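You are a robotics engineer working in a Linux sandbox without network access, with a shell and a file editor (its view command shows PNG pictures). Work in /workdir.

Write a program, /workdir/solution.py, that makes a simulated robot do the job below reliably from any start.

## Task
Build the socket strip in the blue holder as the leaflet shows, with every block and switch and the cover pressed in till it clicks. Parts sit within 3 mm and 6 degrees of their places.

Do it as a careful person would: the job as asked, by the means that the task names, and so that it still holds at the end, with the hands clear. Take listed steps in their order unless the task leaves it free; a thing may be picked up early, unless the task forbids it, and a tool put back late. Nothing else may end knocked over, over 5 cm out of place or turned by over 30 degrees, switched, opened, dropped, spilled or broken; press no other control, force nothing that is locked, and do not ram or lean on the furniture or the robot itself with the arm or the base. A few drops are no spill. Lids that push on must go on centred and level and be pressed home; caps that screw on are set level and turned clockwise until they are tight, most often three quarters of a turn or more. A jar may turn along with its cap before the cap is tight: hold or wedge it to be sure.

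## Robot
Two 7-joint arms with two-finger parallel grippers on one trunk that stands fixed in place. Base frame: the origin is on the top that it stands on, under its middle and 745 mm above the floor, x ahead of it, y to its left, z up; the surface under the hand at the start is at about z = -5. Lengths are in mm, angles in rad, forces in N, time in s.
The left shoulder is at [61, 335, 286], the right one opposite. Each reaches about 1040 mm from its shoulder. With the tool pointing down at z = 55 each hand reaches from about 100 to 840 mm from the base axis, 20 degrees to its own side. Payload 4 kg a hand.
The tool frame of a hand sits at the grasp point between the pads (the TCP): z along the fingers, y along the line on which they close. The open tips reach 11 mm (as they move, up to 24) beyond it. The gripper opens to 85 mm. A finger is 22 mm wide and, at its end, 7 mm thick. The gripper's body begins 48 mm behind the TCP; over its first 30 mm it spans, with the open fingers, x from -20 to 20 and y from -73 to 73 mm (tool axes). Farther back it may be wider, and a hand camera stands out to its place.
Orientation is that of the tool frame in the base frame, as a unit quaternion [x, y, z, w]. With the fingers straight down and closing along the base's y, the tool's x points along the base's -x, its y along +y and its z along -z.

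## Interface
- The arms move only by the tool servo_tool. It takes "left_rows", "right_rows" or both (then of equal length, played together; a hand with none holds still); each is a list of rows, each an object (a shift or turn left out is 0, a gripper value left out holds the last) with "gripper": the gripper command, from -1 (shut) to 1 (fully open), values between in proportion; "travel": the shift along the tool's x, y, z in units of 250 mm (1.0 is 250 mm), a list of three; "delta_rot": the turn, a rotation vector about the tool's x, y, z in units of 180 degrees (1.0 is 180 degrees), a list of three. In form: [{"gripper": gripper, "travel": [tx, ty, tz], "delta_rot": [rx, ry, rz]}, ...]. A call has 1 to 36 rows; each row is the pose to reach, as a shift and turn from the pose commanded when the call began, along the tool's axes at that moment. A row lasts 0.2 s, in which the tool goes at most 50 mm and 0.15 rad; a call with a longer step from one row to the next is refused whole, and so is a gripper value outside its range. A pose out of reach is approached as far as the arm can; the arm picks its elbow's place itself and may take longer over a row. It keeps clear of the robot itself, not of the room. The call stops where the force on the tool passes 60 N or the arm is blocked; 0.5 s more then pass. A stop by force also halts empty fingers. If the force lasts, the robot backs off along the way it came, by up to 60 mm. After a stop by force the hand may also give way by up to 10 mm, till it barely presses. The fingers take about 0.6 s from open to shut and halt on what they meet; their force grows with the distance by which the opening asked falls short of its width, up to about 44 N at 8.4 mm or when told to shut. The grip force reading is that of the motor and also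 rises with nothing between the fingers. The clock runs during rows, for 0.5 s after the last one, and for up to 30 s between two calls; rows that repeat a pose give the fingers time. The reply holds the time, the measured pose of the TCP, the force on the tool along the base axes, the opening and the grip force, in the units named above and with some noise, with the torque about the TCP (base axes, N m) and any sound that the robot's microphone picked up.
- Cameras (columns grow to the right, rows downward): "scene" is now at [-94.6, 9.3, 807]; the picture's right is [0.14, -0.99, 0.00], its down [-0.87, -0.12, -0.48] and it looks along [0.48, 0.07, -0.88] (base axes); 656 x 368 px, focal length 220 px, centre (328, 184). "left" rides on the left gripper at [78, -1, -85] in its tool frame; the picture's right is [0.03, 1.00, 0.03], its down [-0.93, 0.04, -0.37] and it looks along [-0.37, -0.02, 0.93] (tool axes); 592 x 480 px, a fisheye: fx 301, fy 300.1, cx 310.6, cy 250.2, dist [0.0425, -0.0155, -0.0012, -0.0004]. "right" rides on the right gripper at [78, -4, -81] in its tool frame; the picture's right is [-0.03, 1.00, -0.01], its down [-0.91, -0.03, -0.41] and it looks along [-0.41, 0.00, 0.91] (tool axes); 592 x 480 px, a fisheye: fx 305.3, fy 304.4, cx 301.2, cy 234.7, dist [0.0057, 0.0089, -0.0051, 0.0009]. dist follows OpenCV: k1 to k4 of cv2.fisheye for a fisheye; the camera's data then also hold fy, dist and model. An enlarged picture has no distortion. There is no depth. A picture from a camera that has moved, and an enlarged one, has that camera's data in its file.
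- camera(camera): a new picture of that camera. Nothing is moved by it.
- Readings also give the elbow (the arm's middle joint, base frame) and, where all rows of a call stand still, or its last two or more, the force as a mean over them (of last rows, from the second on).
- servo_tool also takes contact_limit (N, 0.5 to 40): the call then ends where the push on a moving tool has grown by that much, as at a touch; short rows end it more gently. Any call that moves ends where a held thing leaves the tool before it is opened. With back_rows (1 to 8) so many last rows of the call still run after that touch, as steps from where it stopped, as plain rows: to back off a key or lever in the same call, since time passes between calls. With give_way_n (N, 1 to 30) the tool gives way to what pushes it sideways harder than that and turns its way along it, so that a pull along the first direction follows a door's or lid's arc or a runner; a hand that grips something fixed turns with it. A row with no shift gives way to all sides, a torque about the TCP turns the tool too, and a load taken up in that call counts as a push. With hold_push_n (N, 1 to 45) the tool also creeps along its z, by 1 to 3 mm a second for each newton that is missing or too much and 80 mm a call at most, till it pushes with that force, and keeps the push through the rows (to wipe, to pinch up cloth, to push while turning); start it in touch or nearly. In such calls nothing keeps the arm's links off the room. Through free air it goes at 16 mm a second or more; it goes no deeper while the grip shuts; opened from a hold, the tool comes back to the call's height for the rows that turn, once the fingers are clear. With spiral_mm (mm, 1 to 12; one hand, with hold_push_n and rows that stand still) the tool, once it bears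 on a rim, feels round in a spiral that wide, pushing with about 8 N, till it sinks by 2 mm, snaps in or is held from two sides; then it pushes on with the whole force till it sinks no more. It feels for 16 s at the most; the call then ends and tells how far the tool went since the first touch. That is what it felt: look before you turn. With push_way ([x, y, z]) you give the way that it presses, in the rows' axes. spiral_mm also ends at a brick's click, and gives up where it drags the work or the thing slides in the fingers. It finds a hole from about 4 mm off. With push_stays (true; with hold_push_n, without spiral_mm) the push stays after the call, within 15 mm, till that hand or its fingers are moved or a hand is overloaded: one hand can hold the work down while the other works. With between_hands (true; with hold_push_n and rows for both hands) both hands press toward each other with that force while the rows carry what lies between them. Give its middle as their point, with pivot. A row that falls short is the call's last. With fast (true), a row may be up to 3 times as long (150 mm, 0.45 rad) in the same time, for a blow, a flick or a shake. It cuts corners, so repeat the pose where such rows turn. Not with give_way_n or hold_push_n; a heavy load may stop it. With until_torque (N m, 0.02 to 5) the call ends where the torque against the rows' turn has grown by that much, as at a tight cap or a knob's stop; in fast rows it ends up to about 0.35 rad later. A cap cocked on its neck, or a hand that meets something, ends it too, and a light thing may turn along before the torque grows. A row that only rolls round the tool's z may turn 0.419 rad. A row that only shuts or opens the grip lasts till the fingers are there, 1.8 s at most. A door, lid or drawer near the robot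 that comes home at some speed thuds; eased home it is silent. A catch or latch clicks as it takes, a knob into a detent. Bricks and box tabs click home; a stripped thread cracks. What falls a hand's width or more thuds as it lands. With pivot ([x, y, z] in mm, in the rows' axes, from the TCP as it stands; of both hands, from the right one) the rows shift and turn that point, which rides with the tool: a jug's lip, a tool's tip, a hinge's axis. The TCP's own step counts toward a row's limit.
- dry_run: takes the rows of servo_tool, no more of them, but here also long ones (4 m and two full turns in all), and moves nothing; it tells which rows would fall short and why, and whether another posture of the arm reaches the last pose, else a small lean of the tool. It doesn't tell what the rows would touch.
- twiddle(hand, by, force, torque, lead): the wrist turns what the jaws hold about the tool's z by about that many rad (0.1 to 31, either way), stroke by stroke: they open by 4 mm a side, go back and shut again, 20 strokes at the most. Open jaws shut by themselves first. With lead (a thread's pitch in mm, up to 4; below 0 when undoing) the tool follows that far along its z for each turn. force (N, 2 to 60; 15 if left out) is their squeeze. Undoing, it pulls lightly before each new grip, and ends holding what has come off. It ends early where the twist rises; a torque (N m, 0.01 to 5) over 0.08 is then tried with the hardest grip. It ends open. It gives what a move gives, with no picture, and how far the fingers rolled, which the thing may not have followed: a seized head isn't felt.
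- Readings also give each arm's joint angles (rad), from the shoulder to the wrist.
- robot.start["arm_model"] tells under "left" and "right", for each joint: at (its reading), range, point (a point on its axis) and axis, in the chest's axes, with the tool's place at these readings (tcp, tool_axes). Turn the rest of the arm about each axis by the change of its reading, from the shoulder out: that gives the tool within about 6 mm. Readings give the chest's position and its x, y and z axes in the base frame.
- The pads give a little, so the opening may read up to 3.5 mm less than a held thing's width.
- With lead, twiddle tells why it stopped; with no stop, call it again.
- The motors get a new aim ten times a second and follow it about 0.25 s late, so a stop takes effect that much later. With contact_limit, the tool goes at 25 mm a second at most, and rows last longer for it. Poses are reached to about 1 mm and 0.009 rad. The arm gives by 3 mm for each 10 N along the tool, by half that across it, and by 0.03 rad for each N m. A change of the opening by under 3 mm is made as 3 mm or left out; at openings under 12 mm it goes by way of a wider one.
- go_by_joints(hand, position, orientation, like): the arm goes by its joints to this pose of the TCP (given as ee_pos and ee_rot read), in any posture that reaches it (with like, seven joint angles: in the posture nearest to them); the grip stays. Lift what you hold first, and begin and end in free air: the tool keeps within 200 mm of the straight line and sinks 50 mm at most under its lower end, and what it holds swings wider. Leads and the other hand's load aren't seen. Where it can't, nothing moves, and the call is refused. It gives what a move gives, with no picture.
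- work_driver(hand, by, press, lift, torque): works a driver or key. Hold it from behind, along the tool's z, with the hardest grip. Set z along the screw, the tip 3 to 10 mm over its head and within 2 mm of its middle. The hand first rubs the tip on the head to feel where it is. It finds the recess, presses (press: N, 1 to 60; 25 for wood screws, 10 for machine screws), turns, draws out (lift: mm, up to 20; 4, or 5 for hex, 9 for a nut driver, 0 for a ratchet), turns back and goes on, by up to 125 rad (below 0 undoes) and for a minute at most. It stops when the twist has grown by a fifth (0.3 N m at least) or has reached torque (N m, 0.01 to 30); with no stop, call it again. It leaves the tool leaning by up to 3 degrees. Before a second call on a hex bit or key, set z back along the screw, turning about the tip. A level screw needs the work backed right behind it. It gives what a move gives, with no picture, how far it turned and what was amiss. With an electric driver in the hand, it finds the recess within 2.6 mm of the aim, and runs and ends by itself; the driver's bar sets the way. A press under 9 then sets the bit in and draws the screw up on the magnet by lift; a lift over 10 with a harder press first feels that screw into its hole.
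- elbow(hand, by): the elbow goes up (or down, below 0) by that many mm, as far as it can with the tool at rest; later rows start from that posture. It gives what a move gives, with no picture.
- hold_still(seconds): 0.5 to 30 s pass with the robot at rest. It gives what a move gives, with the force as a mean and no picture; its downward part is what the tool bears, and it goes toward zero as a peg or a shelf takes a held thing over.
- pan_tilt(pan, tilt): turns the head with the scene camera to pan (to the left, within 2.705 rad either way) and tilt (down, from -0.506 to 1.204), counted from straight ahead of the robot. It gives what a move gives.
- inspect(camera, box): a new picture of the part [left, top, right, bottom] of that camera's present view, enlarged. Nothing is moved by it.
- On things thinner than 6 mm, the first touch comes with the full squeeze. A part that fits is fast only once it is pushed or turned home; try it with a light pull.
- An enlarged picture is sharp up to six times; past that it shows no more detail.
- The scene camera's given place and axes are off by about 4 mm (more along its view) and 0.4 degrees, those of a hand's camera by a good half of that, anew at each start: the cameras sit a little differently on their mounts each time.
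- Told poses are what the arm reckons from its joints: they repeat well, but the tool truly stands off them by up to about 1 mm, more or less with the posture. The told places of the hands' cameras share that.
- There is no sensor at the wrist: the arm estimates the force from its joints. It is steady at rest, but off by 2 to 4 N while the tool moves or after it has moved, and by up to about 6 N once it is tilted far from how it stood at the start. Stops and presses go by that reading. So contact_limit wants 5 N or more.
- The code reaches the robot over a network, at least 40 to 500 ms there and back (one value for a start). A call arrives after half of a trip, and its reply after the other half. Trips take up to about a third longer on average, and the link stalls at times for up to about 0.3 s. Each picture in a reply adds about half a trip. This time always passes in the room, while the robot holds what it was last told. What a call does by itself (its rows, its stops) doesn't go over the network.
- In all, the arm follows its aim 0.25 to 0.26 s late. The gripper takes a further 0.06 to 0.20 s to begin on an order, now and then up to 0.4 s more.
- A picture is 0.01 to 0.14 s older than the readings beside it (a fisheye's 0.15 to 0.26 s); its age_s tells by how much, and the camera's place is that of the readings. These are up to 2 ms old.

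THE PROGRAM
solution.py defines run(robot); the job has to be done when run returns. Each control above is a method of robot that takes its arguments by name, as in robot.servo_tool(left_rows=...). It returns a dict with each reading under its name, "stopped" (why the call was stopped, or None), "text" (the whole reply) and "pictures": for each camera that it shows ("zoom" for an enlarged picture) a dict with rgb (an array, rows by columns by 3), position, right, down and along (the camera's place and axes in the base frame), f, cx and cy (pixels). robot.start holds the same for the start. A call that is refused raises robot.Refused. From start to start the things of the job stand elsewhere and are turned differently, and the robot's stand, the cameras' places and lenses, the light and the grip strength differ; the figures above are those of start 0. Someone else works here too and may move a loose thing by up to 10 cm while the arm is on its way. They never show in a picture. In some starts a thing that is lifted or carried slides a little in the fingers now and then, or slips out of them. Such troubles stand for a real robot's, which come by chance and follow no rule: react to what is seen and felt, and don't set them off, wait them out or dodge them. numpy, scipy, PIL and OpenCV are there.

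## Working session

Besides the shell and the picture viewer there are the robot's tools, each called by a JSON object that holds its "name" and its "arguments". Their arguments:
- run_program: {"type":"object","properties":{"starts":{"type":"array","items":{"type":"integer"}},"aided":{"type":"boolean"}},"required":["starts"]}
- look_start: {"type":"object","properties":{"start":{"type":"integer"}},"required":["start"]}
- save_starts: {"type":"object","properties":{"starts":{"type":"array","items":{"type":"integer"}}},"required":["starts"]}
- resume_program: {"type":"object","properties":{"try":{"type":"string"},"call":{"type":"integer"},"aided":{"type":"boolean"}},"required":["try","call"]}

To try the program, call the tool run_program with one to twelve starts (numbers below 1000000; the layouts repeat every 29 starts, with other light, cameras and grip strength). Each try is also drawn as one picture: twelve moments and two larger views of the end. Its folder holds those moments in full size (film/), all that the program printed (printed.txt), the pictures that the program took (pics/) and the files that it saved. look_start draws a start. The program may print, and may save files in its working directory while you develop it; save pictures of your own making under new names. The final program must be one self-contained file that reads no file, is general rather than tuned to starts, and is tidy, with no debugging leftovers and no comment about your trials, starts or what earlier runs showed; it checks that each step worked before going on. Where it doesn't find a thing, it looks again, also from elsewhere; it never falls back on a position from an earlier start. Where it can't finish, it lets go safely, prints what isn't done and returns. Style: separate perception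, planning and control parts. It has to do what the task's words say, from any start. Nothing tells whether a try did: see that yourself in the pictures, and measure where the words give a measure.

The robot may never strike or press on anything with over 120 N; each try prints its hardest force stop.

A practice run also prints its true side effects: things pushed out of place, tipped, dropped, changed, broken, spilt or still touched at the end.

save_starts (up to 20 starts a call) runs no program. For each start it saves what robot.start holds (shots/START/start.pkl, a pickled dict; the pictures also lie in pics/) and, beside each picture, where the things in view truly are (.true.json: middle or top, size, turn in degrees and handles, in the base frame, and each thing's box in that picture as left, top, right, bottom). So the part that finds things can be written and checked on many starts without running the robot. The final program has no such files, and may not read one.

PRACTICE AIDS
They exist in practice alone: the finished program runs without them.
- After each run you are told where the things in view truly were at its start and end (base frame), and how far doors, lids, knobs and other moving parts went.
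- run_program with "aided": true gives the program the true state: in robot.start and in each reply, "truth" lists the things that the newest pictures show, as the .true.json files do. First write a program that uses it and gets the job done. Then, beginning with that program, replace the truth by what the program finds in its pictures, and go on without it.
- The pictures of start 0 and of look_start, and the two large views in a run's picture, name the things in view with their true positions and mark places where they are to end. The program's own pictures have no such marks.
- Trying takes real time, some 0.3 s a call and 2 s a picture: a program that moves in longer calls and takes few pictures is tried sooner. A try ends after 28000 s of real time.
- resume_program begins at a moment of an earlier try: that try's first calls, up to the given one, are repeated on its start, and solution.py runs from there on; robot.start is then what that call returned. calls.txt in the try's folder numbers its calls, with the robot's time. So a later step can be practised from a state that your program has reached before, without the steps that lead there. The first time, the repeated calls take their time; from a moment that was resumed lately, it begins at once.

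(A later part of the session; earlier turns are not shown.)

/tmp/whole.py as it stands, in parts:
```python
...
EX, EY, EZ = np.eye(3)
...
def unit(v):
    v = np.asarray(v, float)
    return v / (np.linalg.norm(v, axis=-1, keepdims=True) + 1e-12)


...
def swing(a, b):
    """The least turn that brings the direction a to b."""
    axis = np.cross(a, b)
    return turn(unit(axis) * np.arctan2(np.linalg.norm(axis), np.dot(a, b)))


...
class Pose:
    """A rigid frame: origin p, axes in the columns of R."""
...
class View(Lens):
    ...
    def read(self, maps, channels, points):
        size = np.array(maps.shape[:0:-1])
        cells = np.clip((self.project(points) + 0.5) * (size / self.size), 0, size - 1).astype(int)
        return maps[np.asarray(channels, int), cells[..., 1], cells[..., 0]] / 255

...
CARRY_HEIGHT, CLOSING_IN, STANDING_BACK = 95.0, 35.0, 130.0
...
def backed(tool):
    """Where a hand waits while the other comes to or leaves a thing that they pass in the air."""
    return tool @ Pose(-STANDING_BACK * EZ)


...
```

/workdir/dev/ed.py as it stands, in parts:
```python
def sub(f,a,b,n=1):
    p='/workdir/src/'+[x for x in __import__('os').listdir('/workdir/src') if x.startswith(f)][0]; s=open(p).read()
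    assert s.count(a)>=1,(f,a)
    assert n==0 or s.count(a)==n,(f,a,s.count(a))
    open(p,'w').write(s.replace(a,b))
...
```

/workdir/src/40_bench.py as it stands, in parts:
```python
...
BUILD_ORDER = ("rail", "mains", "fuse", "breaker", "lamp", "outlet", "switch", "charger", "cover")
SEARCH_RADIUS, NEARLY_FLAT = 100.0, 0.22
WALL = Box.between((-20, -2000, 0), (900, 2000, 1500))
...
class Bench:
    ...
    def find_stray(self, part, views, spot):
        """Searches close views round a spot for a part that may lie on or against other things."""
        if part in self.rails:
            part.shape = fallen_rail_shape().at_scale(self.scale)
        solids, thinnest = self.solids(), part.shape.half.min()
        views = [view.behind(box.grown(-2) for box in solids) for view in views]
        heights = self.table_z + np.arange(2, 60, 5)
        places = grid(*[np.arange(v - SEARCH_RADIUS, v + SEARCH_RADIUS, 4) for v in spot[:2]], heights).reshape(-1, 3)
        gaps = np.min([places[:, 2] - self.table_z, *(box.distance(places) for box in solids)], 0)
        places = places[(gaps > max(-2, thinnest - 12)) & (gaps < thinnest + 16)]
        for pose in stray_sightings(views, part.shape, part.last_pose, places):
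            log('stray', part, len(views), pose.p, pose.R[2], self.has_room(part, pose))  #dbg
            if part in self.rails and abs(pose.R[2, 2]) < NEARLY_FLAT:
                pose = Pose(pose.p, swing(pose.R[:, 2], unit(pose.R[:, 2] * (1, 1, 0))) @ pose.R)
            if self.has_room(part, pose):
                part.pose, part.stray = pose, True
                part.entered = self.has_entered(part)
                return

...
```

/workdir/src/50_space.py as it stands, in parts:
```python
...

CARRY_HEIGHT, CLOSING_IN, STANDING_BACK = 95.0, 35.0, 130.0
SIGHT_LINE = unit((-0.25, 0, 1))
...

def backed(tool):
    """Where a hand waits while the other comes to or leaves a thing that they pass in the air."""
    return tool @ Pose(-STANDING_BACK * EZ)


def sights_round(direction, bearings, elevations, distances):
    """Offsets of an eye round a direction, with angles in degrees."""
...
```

```bash
cd /workdir && rm -rf /tmp/src_061 && cp -r src /tmp/src_061 && cat dev/ed.py && cat > /tmp/e1.py <<'EOF'
exec(open('/workdir/dev/ed.py').read())
sub('40','SEARCH_RADIUS, NEARLY_FLAT = 100.0, 0.22','SEARCH_RADIUS = 100.0')
sub('40','''            if part in self.rails and abs(pose.R[2, 2]) < NEARLY_FLAT:
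                pose = Pose(pose.p, swing(pose.R[:, 2], unit(pose.R[:, 2] * (1, 1, 0))) @ pose.R)
''','')
sub('50','CARRY_HEIGHT, CLOSING_IN, STANDING_BACK = 95.0, 35.0, 130.0','CARRY_HEIGHT, CLOSING_IN = 95.0, 35.0')
sub('50','''def backed(tool):
    """Where a hand waits while the other comes to or leaves a thing that they pass in the air."""
    return tool @ Pose(-STANDING_BACK * EZ)


''','')
EOF
python /tmp/e1.py; cp /tmp/src_056/60_arm.py src/60_arm.py; cat src/55_plan.py
```

```text
def sub(f,a,b,n=1):
    p='/workdir/src/'+[x for x in __import__('os').listdir('/workdir/src') if x.startswith(f)][0]; s=open(p).read()
    assert s.count(a)>=1,(f,a)
    assert n==0 or s.count(a)==n,(f,a,s.count(a))
    open(p,'w').write(s.replace(a,b))
def between(f,a,b,new):
    p='/workdir/src/'+[x for x in __import__('os').listdir('/workdir/src') if x.startswith(f)][0]; s=open(p).read()
    i=s.index(a); j=s.index(b,i+1) if b else len(s)
    open(p,'w').write(s[:i]+new+s[j:])
# ======================================================================
# Planning: grasps and carries
# ======================================================================

BEHIND_MAST = Box.between((-900, -15, -100), (-30, 15, 1500))
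LEAST_ENTRY, GAP_BETWEEN_ARMS = 3.3, 8.0
PRESS_LEANS = (0, 7, -7, 14, -14, 20, -20, 27, -27, 34, -34, 40, -40)
ENTRY_DEPTHS = {"rail": 10.0, "cover": 8.0}
CARRY_COST, CHANGE_OF_HANDS_COST, TOPPLING_COST, AVERSION = 30.0, 12.0, 60.0, 20.0
MOST_STATES = 600
MEETING_SPOTS, GAP_BETWEEN_GRASPS = grid((380, 280, 460), (0, -150, 150), (130, 260)).reshape(-1, 3), 55.0

# Where the camera stands for a survey, where it looks and how the hand is turned; an idle arm waits at its last.
SURVEY_HEIGHT = 430.0
STATIONS = {"right": [((330, -60), (350, -110), 70), ((220, -130), (180, -70), -70),
                      ((320, -380), (330, -300), -70), ((300, -600), (280, -420), 0)],
            "left": [((340, 130), (370, 130), -70), ((220, 130), (190, 80), 70), ((330, 400), (350, 380), 70),
                     ((340, 400), (290, 420), -60), ((240, 620), (240, 480), 0)]}

# How far the middle of the fingertips goes past a part's face, and by what share of a leaning pad's dip less.
BITES = ((12.0, 0.0), (6.5, 0.5), (4.0, 0.8))
LEAST_PATCH, PATCH_COST = 30.0, 700.0

# The angles of the fingers to a part's faces, each with the cosine from which on a face counts as met.
SLANTS = [*product((0, 10, 20, 27, 33, 40, 50, 57, 63, 70, 80), [0.7]), *product((27, 40, 50, 63), [0.4])]


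class Grasp:
    """A way for one hand to hold a part; hold is the tool's pose in the part's frame.

    A tight grasp opens the fingers less and lets them brush past other things."""

    def __init__(self, side, hold, width, cost=0.0, tight=False):
        self.side, self.hold, self.width, self.cost, self.tight = side, hold, width, cost, tight
        self.opening, self.least_gap = (width + 5, 0.05) if tight else (max(width + 10, 13), 1.5)


class Pinch(Grasp):
    """A grasp with the very tips of the fingers on the edges of a strip that lies flat."""


class Visit:
    """A hand coming down to a part's pose with a grasp, from the posture q above it."""

    def __init__(self, grasp, pose, q, into_seat=False, in_air=False):
        self.grasp, self.pose, self.q, self.into_seat, self.in_air = grasp, pose, q, into_seat, in_air

    def room(self, space, tool, least):
        """The clearance of the hand, open and shut, on its way down to a tool pose; -1 if under least."""
        gap = space.descent(tool, np.sign(self.q[5]), self.grasp.opening, least)
        return gap if gap < 0 else min(gap, space.descent(tool, np.sign(self.q[5]), self.grasp.width, least))


def grasps_of(shape, tight):
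    """Grasps across each axis of a box-like part that leave room for the table; the less the pads cover, the dearer."""
    corners = np.concatenate([box.corners() for box in shape.solids])
    middle, half = (corners.max(0) + corners.min(0)) / 2, shape.half
    pad = grid(np.arange(0.5 - PAD_HALF_WIDTH, PAD_HALF_WIDTH), [0], -np.arange(0.5, 16)).reshape(-1, 3)
    offsets = shape.offsets() if shape.long else (0, 4.5, -4.5) + (7, -7) * int(shape.slender)
    for axis, sign, quarters, (angle, facing), (depth, share), offset in product(
            range(3), (1, -1), range(4), SLANTS, BITES if tight else BITES[:-1], offsets):
        closing, width = np.eye(3)[axis] * sign, np.ptp(corners[:, axis])
        approach = turn(np.eye(3)[axis] * np.radians(90 * quarters + angle))[:, axis - 1]
        corner, met = PAD_HALF_WIDTH * np.sqrt(np.maximum(1 - approach ** 2, 0)), (np.abs(approach) > facing) & (half < 40)
        depths = np.minimum(depth - share * corner * (met.sum() == 1), 2 * half - 2.3 - corner)
        tips = np.where(met, np.sign(approach) * (depths - half), offset * EX)
        tips[axis] = middle[axis]
        if width < FULL_OPENING - 10 and offset in (0, tips[0]):
            R = np.array([np.cross(closing, approach), closing, approach]).T
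            patch = (np.abs(tips + pad @ R.T) < np.maximum(half - CHAMFER, 0.5)).all(1).sum()
            if patch > LEAST_PATCH:
                cost = PATCH_COST / patch + (1, 0, 10)[axis] + (offset / 12) ** 2 + abs(offset) / 4
                yield from (Grasp(side, Pose(tips - approach * tip_reach(width), R), width, cost, tight) for side in SIDES)


def pinches_of(shape):
    width = 2 * shape.half[2]
    for side, closing, approach, offset in product(SIDES, (EZ, -EZ), (EY, -EY), shape.offsets()):
        R = np.array([np.cross(closing, approach), closing, approach]).T
        yield Pinch(side, Pose(EX * offset - approach * tip_reach(width), R), width, (offset / 12) ** 2, tight=True)


def may_meet(one, other):
    """Whether two hands have room to hold a long part with these grasps at once."""
    points = [FINGERTIPS, -90 * EZ]
    return one.side != other.side and np.abs(one.hold(points)[:, :1] - other.hold(points)[:, 0]).min() > GAP_BETWEEN_GRASPS


def lean_of(tool):
    """The angle in degrees between the fingers and straight down."""
    return np.degrees(np.arccos(np.clip(-tool.R[2, 2], -1, 1)))


def effort(start, goal):
    return 2.0 * np.abs(goal - start).max() + stride(start, goal) / 600


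def entry_height(part, scale):
    """How far above its seat a part is when its foot is level with the rim of the base."""
    return RIM_Z * scale + part.shape.half[2] - part.seat.p[2]


class Planner:
    """Chooses hands, grasps and postures from the arms' present postures and what is on the bench."""

    def __init__(self, bench, arms):
        self.bench, self.arms = bench, arms
        self.shunned, self.out_of_reach = [], []

    @cached_property
    def waiting(self):
        return {side: self.station(side, *STATIONS[side][-1]) for side in SIDES}

    def station(self, side, eye, target, yaw):
        """The posture for a view of a survey, swung round the shoulder till it is well clear of the wall; or None."""
        arm, wall = self.arms[side], self.bench.wall
        q = arm.chain.posture(viewpoint(arm.mount, np.array([*eye, SURVEY_HEIGHT]), (*target, 0), np.radians(yaw)), 1)
        space = Space(arm.chain, [WALL.grown(20).placed(wall)], Clutter(), self.bench.table_z)
        swung = [q + angle * np.eye(7)[0] for angle in sorted(np.linspace(-1.6, 1.6, 33), key=abs) if q is not None]
        return next((q for q in swung if space.clearance(q, FULL_OPENING) > 10), None)

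    def other(self, side):
        return self.arms[SIDES[side == "left"]]

    def is_waiting(self, arm):
        return arm.tool.gap(arm.chain.tool(self.waiting[arm.side]))[0] < 10

    def space(self, side, but=(), other_q=None):
        """The room for one arm, with the other one waiting unless its posture is given."""
        other = self.other(side)
        solids = [Box(box.pose, box.half, box.radius + GAP_BETWEEN_ARMS)
                  for box in other.chain.solids(self.waiting[other.side] if other_q is None else other_q)]
        solids += [box.grown((2, 2, 0)) for part in self.bench.blocks if part.seated and part not in but
                   for box in part.solids()]
        solids += [*MAST, BEHIND_MAST, WALL.placed(self.bench.wall), *self.bench.solids(but)]
        return Space(self.arms[side].chain, solids, self.bench.clutter, self.bench.table_z)

    def postures(self, side, tool, after=None):
        """The postures that reach a tool pose, each with the cost of getting there now or after a visit."""
        if after and after.grasp.side == side:
            start, cost = after.q, 0.0
        else:
            start, cost = self.arms[side].q, CHANGE_OF_HANDS_COST * bool(after or not self.is_waiting(self.other(side)))
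        found = (self.arms[side].chain.posture(tool, bend) for bend in (1, -1))
        return [(cost + effort(start, q) + self.aversion(side, q), q) for q in found if q is not None and abs(q[5]) > 0.25]

    def shun(self, side, q):
        """Makes a posture dearer, so that another try goes about it in another way."""
        self.shunned.append((side, q))

    def aversion(self, side, q):
        return sum(AVERSION for whose, bad in self.shunned + self.out_of_reach * 10
                   if whose == side and np.abs(q[:len(bad)] - bad).max() < 0.12)

    def rests(self, part, space):
        """Poses in which a block can be set down on a free spot, near its way to the base."""
        if part not in self.bench.blocks:
            return []
        spots, goal = self.bench.clutter.spots, self.bench.seat_of(part).p
        room = np.minimum(space.gaps(spots + 8 * EZ), space.gaps(spots + 60 * EZ))
        detour = np.linalg.norm(spots - part.pose.p, axis=1) + np.linalg.norm(spots - goal, axis=1)
        merit, chosen = np.minimum(room, 80) - 0.06 * detour, []
        for spot in spots[room > 38][np.argsort(-merit[room > 38])]:
            if len(chosen) < 10 and all(np.linalg.norm(spot - other) > 90 for other in chosen):
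                chosen.append(spot)
        faces = [Pose(R=self.bench.base.pose.R @ turn(axis * QUARTER)) for axis in (0 * EX, EX, -EX, EY, -EY)]
        return [rest for face in faces for spot in chosen
                for rest in yaws(45, rest=face.moved(spot).raised(np.abs(face.R[2]) @ part.shape.half))]

    def hazard(self, space, part, visit):
        """The cost of a visit's lack of room; infinite if the hand does not fit.

        Near tall things the way may have to lead high over them. A slender block may topple out of its seat's mouth
        unless the fingers have room to take it all the way in."""
        tool, least = visit.pose @ visit.grasp.hold, visit.grasp.least_gap / (1 + visit.into_seat)
        cost = max(0.0, 160 - space.gaps(visit.pose.p + [200 * EZ])[0]) / 6
        if visit.into_seat:
            cost = TOPPLING_COST * (part.shape.slender and visit.room(space, tool, least) < least)
            tool = tool.raised(entry_height(part, self.bench.scale) - LEAST_ENTRY)
        gap = visit.room(space, tool, least)
        return np.inf if gap < least else cost + max(0.0, 7 - gap) * (0.5 if visit.into_seat else 2)

    def visits(self, grasp, pose, after, into_seat=False):
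        """The visits that a grasp allows to a pose, each with its cost."""
        _, slant, down = pose.R[2] @ grasp.hold.R
        if abs(slant) < 0.65 and down < (-0.75 if into_seat else -0.4):
            tool = overhead(pose @ grasp.hold, self.bench.table_z)
            cost = (lean_of(tool) / 10) ** 2 * (5 if into_seat else 0.2 if down < -0.6 else 0.8)
            for travel, q in self.postures(grasp.side, tool, after):
                yield cost + (CARRY_COST + grasp.cost) / 2 + travel, Visit(grasp, pose, q, into_seat)

    def safe_visits(self, spaces, part, grasps, poses, into_seat):
        """The visits to some poses for which there is room, each with its cost, the cheapest first."""
        options = [(cost + self.hazard(spaces[grasp.side], part, visit), visit) for grasp, pose in product(grasps, poses)
                   for cost, visit in self.visits(grasp, pose, None, into_seat)]
        return sorted((option for option in options if option[0] < np.inf), key=lambda option: option[0])

    def route(self, part, tight):
        """The cheapest chain of visits, taking and leaving by turns, that brings a part into its seat.

        A stray block is first set down on the table, where it can be told which end is its top."""
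        spaces = {side: self.space(side, [part]) for side in SIDES}
        grasps, rests = list(grasps_of(part.shape, tight)), self.rests(part, spaces["left"])
        seats = yaws(180, rest=self.bench.seat_of(part))[part.kind == "cover":]
        last_costs = {visit.grasp: cost for cost, visit in reversed(self.safe_visits(spaces, part, grasps, seats, True))}

        def may_finish(chain):
            return chain[-1].grasp in last_costs and not (len(chain) == 1 and part.stray and rests)

        def next_visits(chain):
            last = chain[-1] if chain else None
            if len(chain) % 2:
                options = [(last.grasp, pose) for pose in rests + seats * may_finish(chain)]
            else:
                options = [(grasp, last.pose if last else part.pose) for grasp in grasps]
            return [step for grasp, pose in options for step in self.visits(grasp, pose, last, pose in seats)]

        def still_to_pay(chain):
            last = chain[-1]
            if last.into_seat or len(chain) % 2 and may_finish(chain):
                return 0.0 if last.into_seat else last_costs[last.grasp]
            if len(chain) % 2:
                carries = 1 + np.searchsorted((66, 156), lean_of(last.grasp.hold))
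            else:
                carries = 1.5 - round(last.pose.R[2, 2])
            return min(last_costs.values()) + 1.7 * CARRY_COST * carries

        order, done = count(), set()
        queue = [(0.0, next(order), 0.0, [], True)]
        while last_costs and queue and len(done) < MOST_STATES:
            _, _, cost, chain, checked = heappop(queue)
            state = chain and (chain[-1].grasp if len(chain) % 2 else chain[-1].pose) or None
            if state in done:
                continue
            if not checked:
                steps = [(self.hazard(spaces[chain[-1].grasp.side], part, chain[-1]), chain)]
            elif chain and chain[-1].into_seat:
                log('route',part,cost,len(done),[(v.grasp.side[0],round(lean_of(v.pose@v.grasp.hold)),round(v.grasp.width),int(v.grasp.cost),*v.pose.p[:2].round().astype(int).tolist()) for v in chain])  #dbg
                return chain
            else:
                done.add(state)
                steps = [(extra, chain + [visit]) for extra, visit in next_visits(chain)]
            for extra, longer in steps:
                if extra < np.inf:
                    heappush(queue, (cost + extra + still_to_pay(longer), next(order), cost + extra, longer, not checked))
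        return None

    def relay(self, part):
        """The chain of visits by which one hand picks up a rail that lies flat and the other takes it over; or None."""
        if part not in self.bench.rails:
            return None
        spaces, seats = {side: self.space(side, [part]) for side in SIDES}, yaws(180, rest=self.bench.seat_of(part))
        takes = self.safe_visits(spaces, part, pinches_of(part.shape), [part.pose.raised(4)], False)
        leaves = self.safe_visits(spaces, part, grasps_of(part.shape, False), seats, True)
        for (_, take), (_, leave) in sorted(product(takes, leaves), key=lambda pair: pair[0][0] + pair[1][0]):
            meeting = may_meet(take.grasp, leave.grasp) and self.meeting(spaces, part, (take.grasp, leave.grasp))
            if meeting:
                log('relay', [(v.grasp.side[0], round(lean_of(v.pose @ v.grasp.hold)), v.grasp.hold(FINGERTIPS).round().tolist(), v.pose.p.round().tolist()) for v in (take, *meeting, leave)])  #dbg
                return [take, *meeting, leave]
        return None

    def meeting(self, spaces, part, grasps):
        """A visit for each grasp to a pose in the air that the hands come at from their own sides; or None."""
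        fingers = {grasp.side: grasp.hold.R[:, 2] for grasp in grasps}
        across, up = unit(fingers["right"] - fingers["left"]), -unit(fingers["right"] + fingers["left"])
        for yaw, spot in product((0, 0.5, -0.5), MEETING_SPOTS + self.bench.table_z * EZ):
            pose, visits = Pose(spot, [np.cross(across, up), across, up]).turned(EZ * yaw), []
            for grasp in grasps:
                space, tool, load = spaces[grasp.side], pose @ grasp.hold, part.load(grasp.hold)
                postures = sorted(self.postures(grasp.side, backed(tool)), key=lambda option: option[0])
                visits += [Visit(grasp, pose, q, in_air=True) for _, q in postures
                           if space.clearance(q, FULL_OPENING, load) > 15 and space.is_open(q, tool, load)][:1]
            if len(visits) == 2:
                return visits
        return None

    def lowest(self, grasp, tool, heights):
        """The first of some heights over a tool pose at which the fingers have room to let go, or None."""
        space = self.space(grasp.side)
        fingers = np.concatenate([box.surface(3) for opening in (grasp.width, grasp.opening)
                                  for box in finger_boxes(opening)[:4]])
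        for height in heights:
            points = tool.raised(height)(fingers)
            if space.room(as_balls(points, 0)) > -1 and points[:, 2].min() > self.bench.table_z:
                return height
        return None

    def aside(self, visit, load, distance):
        """A tool pose up to a distance beside that of a visit, from which the camera sees past the hand's load."""
        space = self.space(visit.grasp.side)
        tool = space.chain.tool(visit.q)
        poses = [tool.moved(tool.R[:, 1] * distance * share) for share in (1, -1, 0.8, -0.8, 0.5, -0.5)]
        return next((pose for pose in poses if space.is_open(visit.q, pose, load)), tool)

    def press(self, thing):
        """The visit that presses on a thing in its seat with the fingertips, or None.

        On wide things they straddle the pockets. An arm that reaches far gives too much for a firm press."""
        pose, options = self.bench.seat_of(thing), []
        spaces = {side: self.space(side, self.bench.kit) for side in SIDES}
        top = max(box.corners()[:, 2].max() for box in thing.shape.solids)
        width = 40 * self.bench.scale if thing in (self.bench.base, self.bench.cover) else 0.0
        rests = yaws(45 if thing in self.bench.blocks else 180)
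        for side, rest, lean, offset in product(SIDES, rests, PRESS_LEANS, thing.shape.offsets()):
            R = rest.R @ turn(EY * np.radians(lean)) @ FINGERS_DOWN
            lowest = EZ * tip_reach(width) - EX * PAD_HALF_WIDTH * np.sign(lean and R[2, 0])
            grasp = Grasp(side, Pose(EX * offset + EZ * top - R @ lowest, R), width)
            reach = np.linalg.norm((pose.p - self.arms[side].chain.shoulder)[:2])
            strain = (lean / 10) ** 2 * 8 + (offset / 6) ** 2 + max(0.0, reach - 420) / 4 + 40 * abs(R[0, 1] * R[1, 1])
            options += [(cost + strain, Visit(grasp, pose, q))
                        for cost, q in self.postures(side, overhead(pose @ grasp.hold, self.bench.table_z))]
        for _, visit in sorted(options, key=lambda option: option[0]):
            if spaces[visit.grasp.side].descent(pose @ visit.grasp.hold, np.sign(visit.q[5]), width, 2.0) > 0:
                log('press', visit.grasp.side, lean_of(visit.grasp.hold), visit.grasp.hold(FINGERTIPS))  #dbg
                return visit
        return None

    def outlook(self, point, sights):
        """Side and posture from which a camera sees a point from one of some offsets, unhindered if it can; or None."""
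        options = []
        for side, sight, yaw in product(SIDES, sights, np.radians(range(0, 360, 45))):
            tool = viewpoint(self.arms[side].mount, point + sight, point, yaw)
            options += [(cost + lean_of(tool) / 20, side, q, sight) for cost, q in self.postures(side, tool)]
        for choosy, (_, side, q, sight) in product((True, False), sorted(options, key=lambda option: option[0])):
            space, stand = self.space(side), self.arms[side].chain.stand(q)
            ray = point + np.linspace(50 * unit(sight), sight, 30)
            if choosy and (space.gaps(ray).min() < 15 or any(box.grown(10).hides(ray[-1], ray[0]) for box in (*MAST, *stand))):
                continue
            if min(box.distance(ray).min() for box in stand) > 15 and space.clearance(q, FULL_OPENING) > 20:
                return side, q
        return None
```

```bash
cd /workdir && cat src/70_build.py
```

```text
# ======================================================================
# Control: the job
# ======================================================================

SURVEY_BOX = (130, 30, 470, 330)
MOST_BUMPS, MOST_SETBACKS, MOST_STEPS = 3, 10, 40
LEAST_PROUD, MOST_PROUD = -4.0, 2.0


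class Builder:
    """Builds the strip part by part, and looks before and after each move."""

    def __init__(self, robot):
        self.robot, self.bench = robot, Bench()
        self.arms = {side: Arm(robot, side) for side in SIDES}
        self.planner = Planner(self.bench, self.arms)
        self.surveys, self.views = 0, []

    def build(self):
        for arm in self.arms.values():
            with suppress(Setback):
                arm.move(arm.aim.raised(max(0.0, Clutter.TALL + 70 - arm.aim.p[2])))
        self.look_for_wall()
        self.persist(self.survey, lambda: self.bench.base.pose)
        self.persist(self.touch_base, lambda: self.bench.touched)
        self.persist(self.read_leaflet, lambda: self.bench.order)
        for part in self.bench.order:
            self.planner.shunned.clear()
            self.persist(partial(self.advance, part), lambda: part.seated)

    def persist(self, step, done):
        """Repeats a step till its goal is met, and gives up after too many setbacks."""
        setbacks = 0
        for _ in range(MOST_STEPS):
            try:
                step()
            except Setback as setback:
                log('SETBACK', setback)  #dbg
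                setbacks += 1
                if setbacks == MOST_SETBACKS:
                    raise setback
                self.raise_hands()
                self.bench.in_doubt = True
            if done():
                return
        raise Setback("no headway")

    def advance(self, part):
        """Does the next thing that a part needs on its way into the strip."""
        log('--', part)  #dbg
        if part.entered:
            self.press(part)
        elif self.bench.in_doubt or not part.pose:
            self.survey()
            self.search(part)
        elif part.hides_its_top():
            self.examine(part)
        else:
            self.carry(part)

    def withdraw(self):
        self.raise_hands()
        for side in SIDES * 2:
            with suppress(Setback):
                if self.bench.wall:
                    self.park(self.arms[side])

    # Getting about

    def raise_hands(self):
        for arm in self.arms.values():
            with suppress(Setback):
                self.rise(arm)

    def rise(self, arm):
        above = lifted(arm.aim, self.bench.table_z)
        if above.gap(arm.aim)[0] > 1:
            arm.move(above)

    def steer(self, arm, q, load=None):
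        if arm.bumps >= MOST_BUMPS:
            raise Setback(f"the {arm.side} arm keeps meeting something that is not seen")
        way = self.planner.space(arm.side, other_q=self.planner.other(arm.side).q).way(arm.q, q, arm.opening, load)
        try:
            if way is None:
                raise Setback(f"no free way for the {arm.side} arm")
            for stop in way:
                arm.travel(stop)
        except Setback as setback:
            self.planner.shun(arm.side, q)
            if OUT_OF_REACH in str(setback):
                self.planner.out_of_reach.append((arm.side, q[:4]))
            raise

    def park(self, arm):
        if not self.planner.is_waiting(arm):
            self.steer(arm, self.planner.waiting[arm.side])

    def go(self, side, q, load=None):
        """Brings an arm into a posture once the other has made room, and returns it."""
        try:
            self.park(self.planner.other(side))
        except Setback:
            self.park(self.arms[side])
            self.park(self.planner.other(side))
        self.steer(self.arms[side], q, load)
        return self.arms[side]

    # Looking

    def look_for_wall(self):
        views = []
        for pans in ((-0.3, 0.3), (-0.9, 0.9)):
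            for pan in pans:
                self.robot.pan_tilt(pan=pan, tilt=0.95)
                picture = self.robot.camera(camera="scene")["pictures"]["scene"]
                views.append(View(picture, "head", Pose(), Lens.told_pose(picture)))
            keep('wall', views, None)  #dbg
            self.bench.wall = find_wall(views)
            if self.bench.wall:
                return
        raise Setback("the wall behind the table is not in sight")

    def survey(self):
        self.look_round()
        self.take_stock()

    def look_round(self):
        """Takes views of the whole table, each time from other places."""
        self.views, shift = [], turn(EZ * 2.4 * self.surveys)[:2, 0] * (60 if self.surveys else 0)
        self.surveys += 1
        for side, stations in STATIONS.items():
            for q in (self.planner.station(side, eye + shift, target, yaw) for eye, target, yaw in stations):
                with suppress(Setback):
                    if q is not None:
                        arm, other = self.go(side, q), self.planner.other(side)
                        if not arm.calibrated:
                            arm.calibrate()
                        self.views.append(arm.picture(SURVEY_BOX).block(other.chain.solids(other.q)))
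        keep('survey', self.views, self.bench)  #dbg

    def take_stock(self):
        if not self.bench.take_stock(self.views):
            raise Setback("the holder, the rack or the leaflet is not in sight")
        for view in self.views:
            arm = self.arms[view.side]
            arm.mount, arm.grey = view.tool.inverse() @ view.camera, view.grey
        log('bench', round(self.bench.scale * 100, 2), self.bench.table_z, [(str(t), t.pose and t.pose.p.round(1).tolist()) for t in self.bench.kit])  #dbg

    def touch_base(self):
        """Feels the true height of the base, and corrects the survey by it."""
        self.bench.level(self.bear_on(self.bench.base, 12, LIGHT_PRESS)[0] + PAD_GIVE)
        self.take_stock()

    def look_from(self, point, sights, radius):
        """Views of a point from one of some offsets."""
        outlook = self.planner.outlook(point, sights)
        if not outlook:
            return []
        arm = self.go(*outlook)
        self.planner.shun(*outlook)
        arm.grip(FULL_OPENING)
        return arm.look([point], radius)

    def search(self, part):
        """Follows the leads to a lost part with close looks, and also notes what it has knocked aside."""
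        while not part.pose:
            if not part.leads:
                raise Setback(f"the {part} is nowhere to be seen")
            spot, views = np.array([*part.leads.pop(0), self.bench.table_z + 20]), []
            for way in yaws(90):
                with suppress(Setback):
                    views += self.look_from(spot, sights_round(way(EX + EY), (0, 25, -25), (60, 72), (280, 340)), SEARCH_RADIUS)
            keep('drop', views, (str(part), spot, self.bench))  #dbg
            near = [other for other in self.bench.parts if np.linalg.norm(other.last_pose.p - spot) < SEARCH_RADIUS]
            for thing in dict.fromkeys([part, *near]):
                if len(views) > 1 and not thing.pose:
                    self.bench.find_stray(thing, views, spot)
            if part.pose:
                self.bench.map_clutter(self.views)

    def read_leaflet(self):
        if self.bench.in_doubt:
            self.look_round()
            self.bench.find_leaflet(self.views, self.bench.base.pose)
            self.take_stock()
        leaflet = self.bench.leaflet.pose
        sights = sights_round(leaflet.R[:, 2], (0, 25, -25), (45, 30), (300, 380))
        for view in self.look_from(leaflet(np.mean(LEAFLET_SWITCH_SPOTS, 0)), sights, 75):
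            keep('leaflet', [view], leaflet)  #dbg
            colours = read_leaflet(view, leaflet)
            if colours:
                return self.bench.assign_seats(colours)
        raise Setback("the leaflet cannot be read")

    def examine(self, part):
        """Looks at the ends of a lying block till it has seen the top."""
        views = []
        for end in (part.pose.R[:, 2], -part.pose.R[:, 2]):
            if not part.examined:
                views += self.look_from(part.pose.p, sights_round(end, (25, -25, 45, -45), (45, 35), (230, 300)), 40)
                if views:
                    self.confirm(part, views)
        part.examined = True

    def confirm(self, part, views):
        if not self.bench.confirm(part, views):
            raise Setback(f"the {part} is not where it was")

    def sight_base(self, arm, part, leave, hold):
        """Measures the base from above a seat, past the held part, and returns the seat's pose."""
        seat = self.bench.base.pose.inverse() @ leave.pose
        for distance in (60, 100, 140) if part is self.bench.cover else (0,):
            if distance:
                arm.move(self.planner.aside(leave, part.load(hold), distance))
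            views = arm.look(leave.pose(part.shape.spots()), 60)
            if self.bench.confirm_base(views, [box.placed(arm.tool @ hold.inverse()) for box in part.shape.solids]):
                return self.bench.base.pose @ seat
        raise Setback("the base is not where it was")

    def check_hold(self, arm, part, grasp):
        """The tool's pose in the frame of the part as that now sits in the fingers."""
        pose = arm.tool @ grasp.hold.inverse()
        hold = arm.holds(grasp.width) and fit_hold(arm.look(pose(part.shape.spots()), 34), part.shape, grasp.hold)
        if not hold:
            raise Setback(f"the {part} has slipped")
        return hold

    # Handling

    def carry(self, part):
        """Takes a part and leaves it in its seat, or on the table in a pose that is nearer to that."""
        route = self.planner.route(part, tight=False) or self.planner.relay(part) or self.planner.route(part, tight=True)
        if not route:
            if part.stray:
                part.lose(part.last_pose)
            raise Setback(f"no way to bring the {part} to its seat")
        take, leave, *later = route
        arm = self.go(take.grasp.side, take.q)
        arm.grip(max(take.grasp.opening, 45))
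        self.confirm(part, arm.look(part.pose(part.shape.spots()), 40))
        if np.greater(part.pose.gap(take.pose), (6, 0.15)).any():
            return
        self.pick(arm, part, take)
        if leave.in_air:
            self.deliver(part, take, leave, partial(self.hand_over, later[0]))
            take, leave = later
        self.deliver(part, take, leave, self.insert if leave.into_seat else self.set_down)

    def pick(self, arm, part, take):
        tool = part.pose @ take.grasp.hold
        arm.grip(take.grasp.opening)
        try:
            self.lower(arm, tool)
            if isinstance(take.grasp, Pinch):
                arm.pinch(take.grasp.width)
            elif take.grasp.tight:
                arm.move(tool.raised(-2))
            arm.grip(0)
            log('grip', take.grasp.width, arm.opening)  #dbg
            if not arm.holds(take.grasp.width):
                raise Setback(f"the fingers missed the {part}")
        except Setback:
            self.planner.shun(arm.side, take.q)
            part.lose(part.pose)
            arm.grip(take.grasp.opening)
            raise

    def deliver(self, part, take, leave, place):
        """Brings the part that a hand has just taken to its next visit, places it there and lets go."""
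        grasp, arm, origin, part.pose = take.grasp, self.arms[take.grasp.side], part.pose, None
        try:
            self.rise(arm)
            self.go(arm.side, leave.q, part.load(grasp.hold))
            place(arm, part, leave, self.check_hold(arm, part, grasp))
        except Setback:
            self.planner.shun(arm.side, leave.q)
            last_pose = arm.tool @ grasp.hold.inverse()
            over_its_slot = part in self.bench.rails and not part.stray and np.hypot(*(last_pose.p - origin.p)[:2]) < 5
            if self.put_back(arm, take, origin @ grasp.hold, part.load(grasp.hold)) or over_its_slot:
                part.pose = origin
            else:
                part.lose(last_pose)
            raise
        part.stray = leave.in_air
        arm.grip(grasp.opening)
        if leave.in_air:
            with suppress(Setback):
                arm.move(backed(arm.aim))
        self.rise(arm)

    def hand_over(self, take, giver, part, leave, hold):
        """Holds a part out, and has the other hand take hold of it too."""
        taker = self.arms[take.grasp.side]
        self.steer(taker, take.q)
        part.pose, waiting = leave.pose, taker.aim
        try:
            giver.move(leave.pose @ hold)
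            giver.settle()
            self.pick(taker, part, take)
        except Setback:
            taker.move(waiting)
            self.park(taker)
            raise

    def lower(self, arm, tool):
        arm.move(overhead(tool, self.bench.table_z), poised(tool))
        arm.feel(tool)
        arm.settle()

    def set_down(self, arm, part, leave, hold):
        tool = leave.pose @ hold
        height = self.planner.lowest(leave.grasp, tool, np.arange(0, 5, 0.5))
        if height is None:
            raise Setback(f"no room to set the {part} down")
        self.lower(arm, tool.raised(height + 3))
        arm.move(tool.raised(height - 0.5), pace=2.0)
        part.pose = leave.pose

    def insert(self, arm, part, leave, hold):
        """Lowers a part into the mouth of its seat, and pushes a slender one home if the fingers have room.

        A part that has slid down in the fingers is in before the hand is low; to lift it would lift the base."""
        tool = self.sight_base(arm, part, leave, hold) @ hold
        rim = entry_height(part, self.bench.scale)
        lowest = self.planner.lowest(leave.grasp, tool, np.arange(0, rim - 2.2, 0.5))
        if lowest is None:
            raise Setback(f"no room to put the {part} in")
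        height = max(lowest, rim - ENTRY_DEPTHS.get(part.kind, 7.0))
        inside = tool.p[2] + (height + 1.2 if part.shape.long else rim - 0.2 * (rim - height))
        arm.clicked, all_the_way = False, part.shape.slender and lowest == 0
        try:
            self.lower(arm, tool.raised(rim + 3))
            arm.move(tool.raised(height), pace=2.0)
            log('insert', rim, height, arm.tool.p - tool.p)  #dbg
            if all_the_way or arm.tool.p[2] > inside:
                arm.grope(PRESS_IN_GRIP if all_the_way else NUDGE)
                log('groped', arm.tool.p - tool.p, arm.clicked)  #dbg
            if not arm.clicked and arm.tool.p[2] > inside:
                raise Setback(f"the {part} does not go in")
        except Setback:
            if not arm.is_caught():
                raise
        arm.ease()
        part.entered, part.seated = True, arm.clicked and arm.tool.p[2] < tool.p[2] + 3
        part.pose = self.bench.seat_of(part) if part.seated else arm.tool @ hold.inverse()

    def put_back(self, arm, take, tool, load):
        """Returns what is still in the fingers to where it was taken, else lets go low; tells whether it is back."""
        back = False
        arm.grip(0)
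        with suppress(Setback):
            self.rise(arm)
            if not (arm.is_empty() or take.in_air):
                self.steer(arm, take.q, load)
                self.lower(arm, tool)
                back = True
        with suppress(Setback):
            if not arm.is_empty() and (take.in_air or arm.tool.p[2] > tool.p[2] + CLOSING_IN):
                arm.feel(arm.aim.raised(self.bench.table_z + 12 - arm.aim(FINGERTIPS)[2]))
        arm.grip(max(take.grasp.opening, arm.opening + 6))
        return back

    def bear_on(self, thing, height, force):
        """Presses on a thing with the fingertips from a height above its seat.

        Tells how far above the seat the thing then stood, and whether it clicked."""
        plan = self.planner.press(thing)
        if not plan:
            raise Setback(f"no way to press on the {thing}")
        arm = self.go(plan.grasp.side, plan.q)
        self.planner.shun(arm.side, plan.q)
        arm.grip(plan.grasp.width)
        if thing in self.bench.blocks:
            self.bench.confirm_base(arm.look([plan.pose.p], 60), thing.solids())
        tool = self.bench.seat_of(thing) @ plan.grasp.hold
        try:
            self.lower(arm, tool.raised(height))
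            return arm.push(force, height - LEAST_PROUD).p[2] - tool.p[2], arm.clicked
        finally:
            self.raise_hands()

    def press(self, part):
        """Presses a part home, harder and harder till it clicks; a rail only has to lie on the floor of its slot."""
        for tries_left in (2, 1, 0):
            with suppress(Setback):
                force = FAIR_PRESS if part in self.bench.rails and tries_left == 2 else FIRM_PRESS
                proud, clicked = self.bear_on(part, entry_height(part, self.bench.scale) + 1, force)
                log('proud', proud)  #dbg
                if proud < LEAST_PROUD:
                    break
                if proud < MOST_PROUD + clicked and (clicked or not tries_left or part is not self.bench.cover):
                    part.pose, part.seated = self.bench.seat_of(part), True
                    return
        part.lose(self.bench.seat_of(part))
        raise Setback(f"the {part} does not go home")


def run(robot):
    robot = Spy(robot)  #dbg
    builder = Builder(robot)
    robot.builder = builder  #dbg
    try:
        builder.build()
    except (Setback, robot.Refused) as trouble:
        print(f"Stopped: {trouble}.")
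    builder.withdraw()
    missing = [str(part) for part in builder.bench.parts if not part.seated]
    print(f"Not done: {', '.join(missing)}." if missing else "The socket strip is built.")
```

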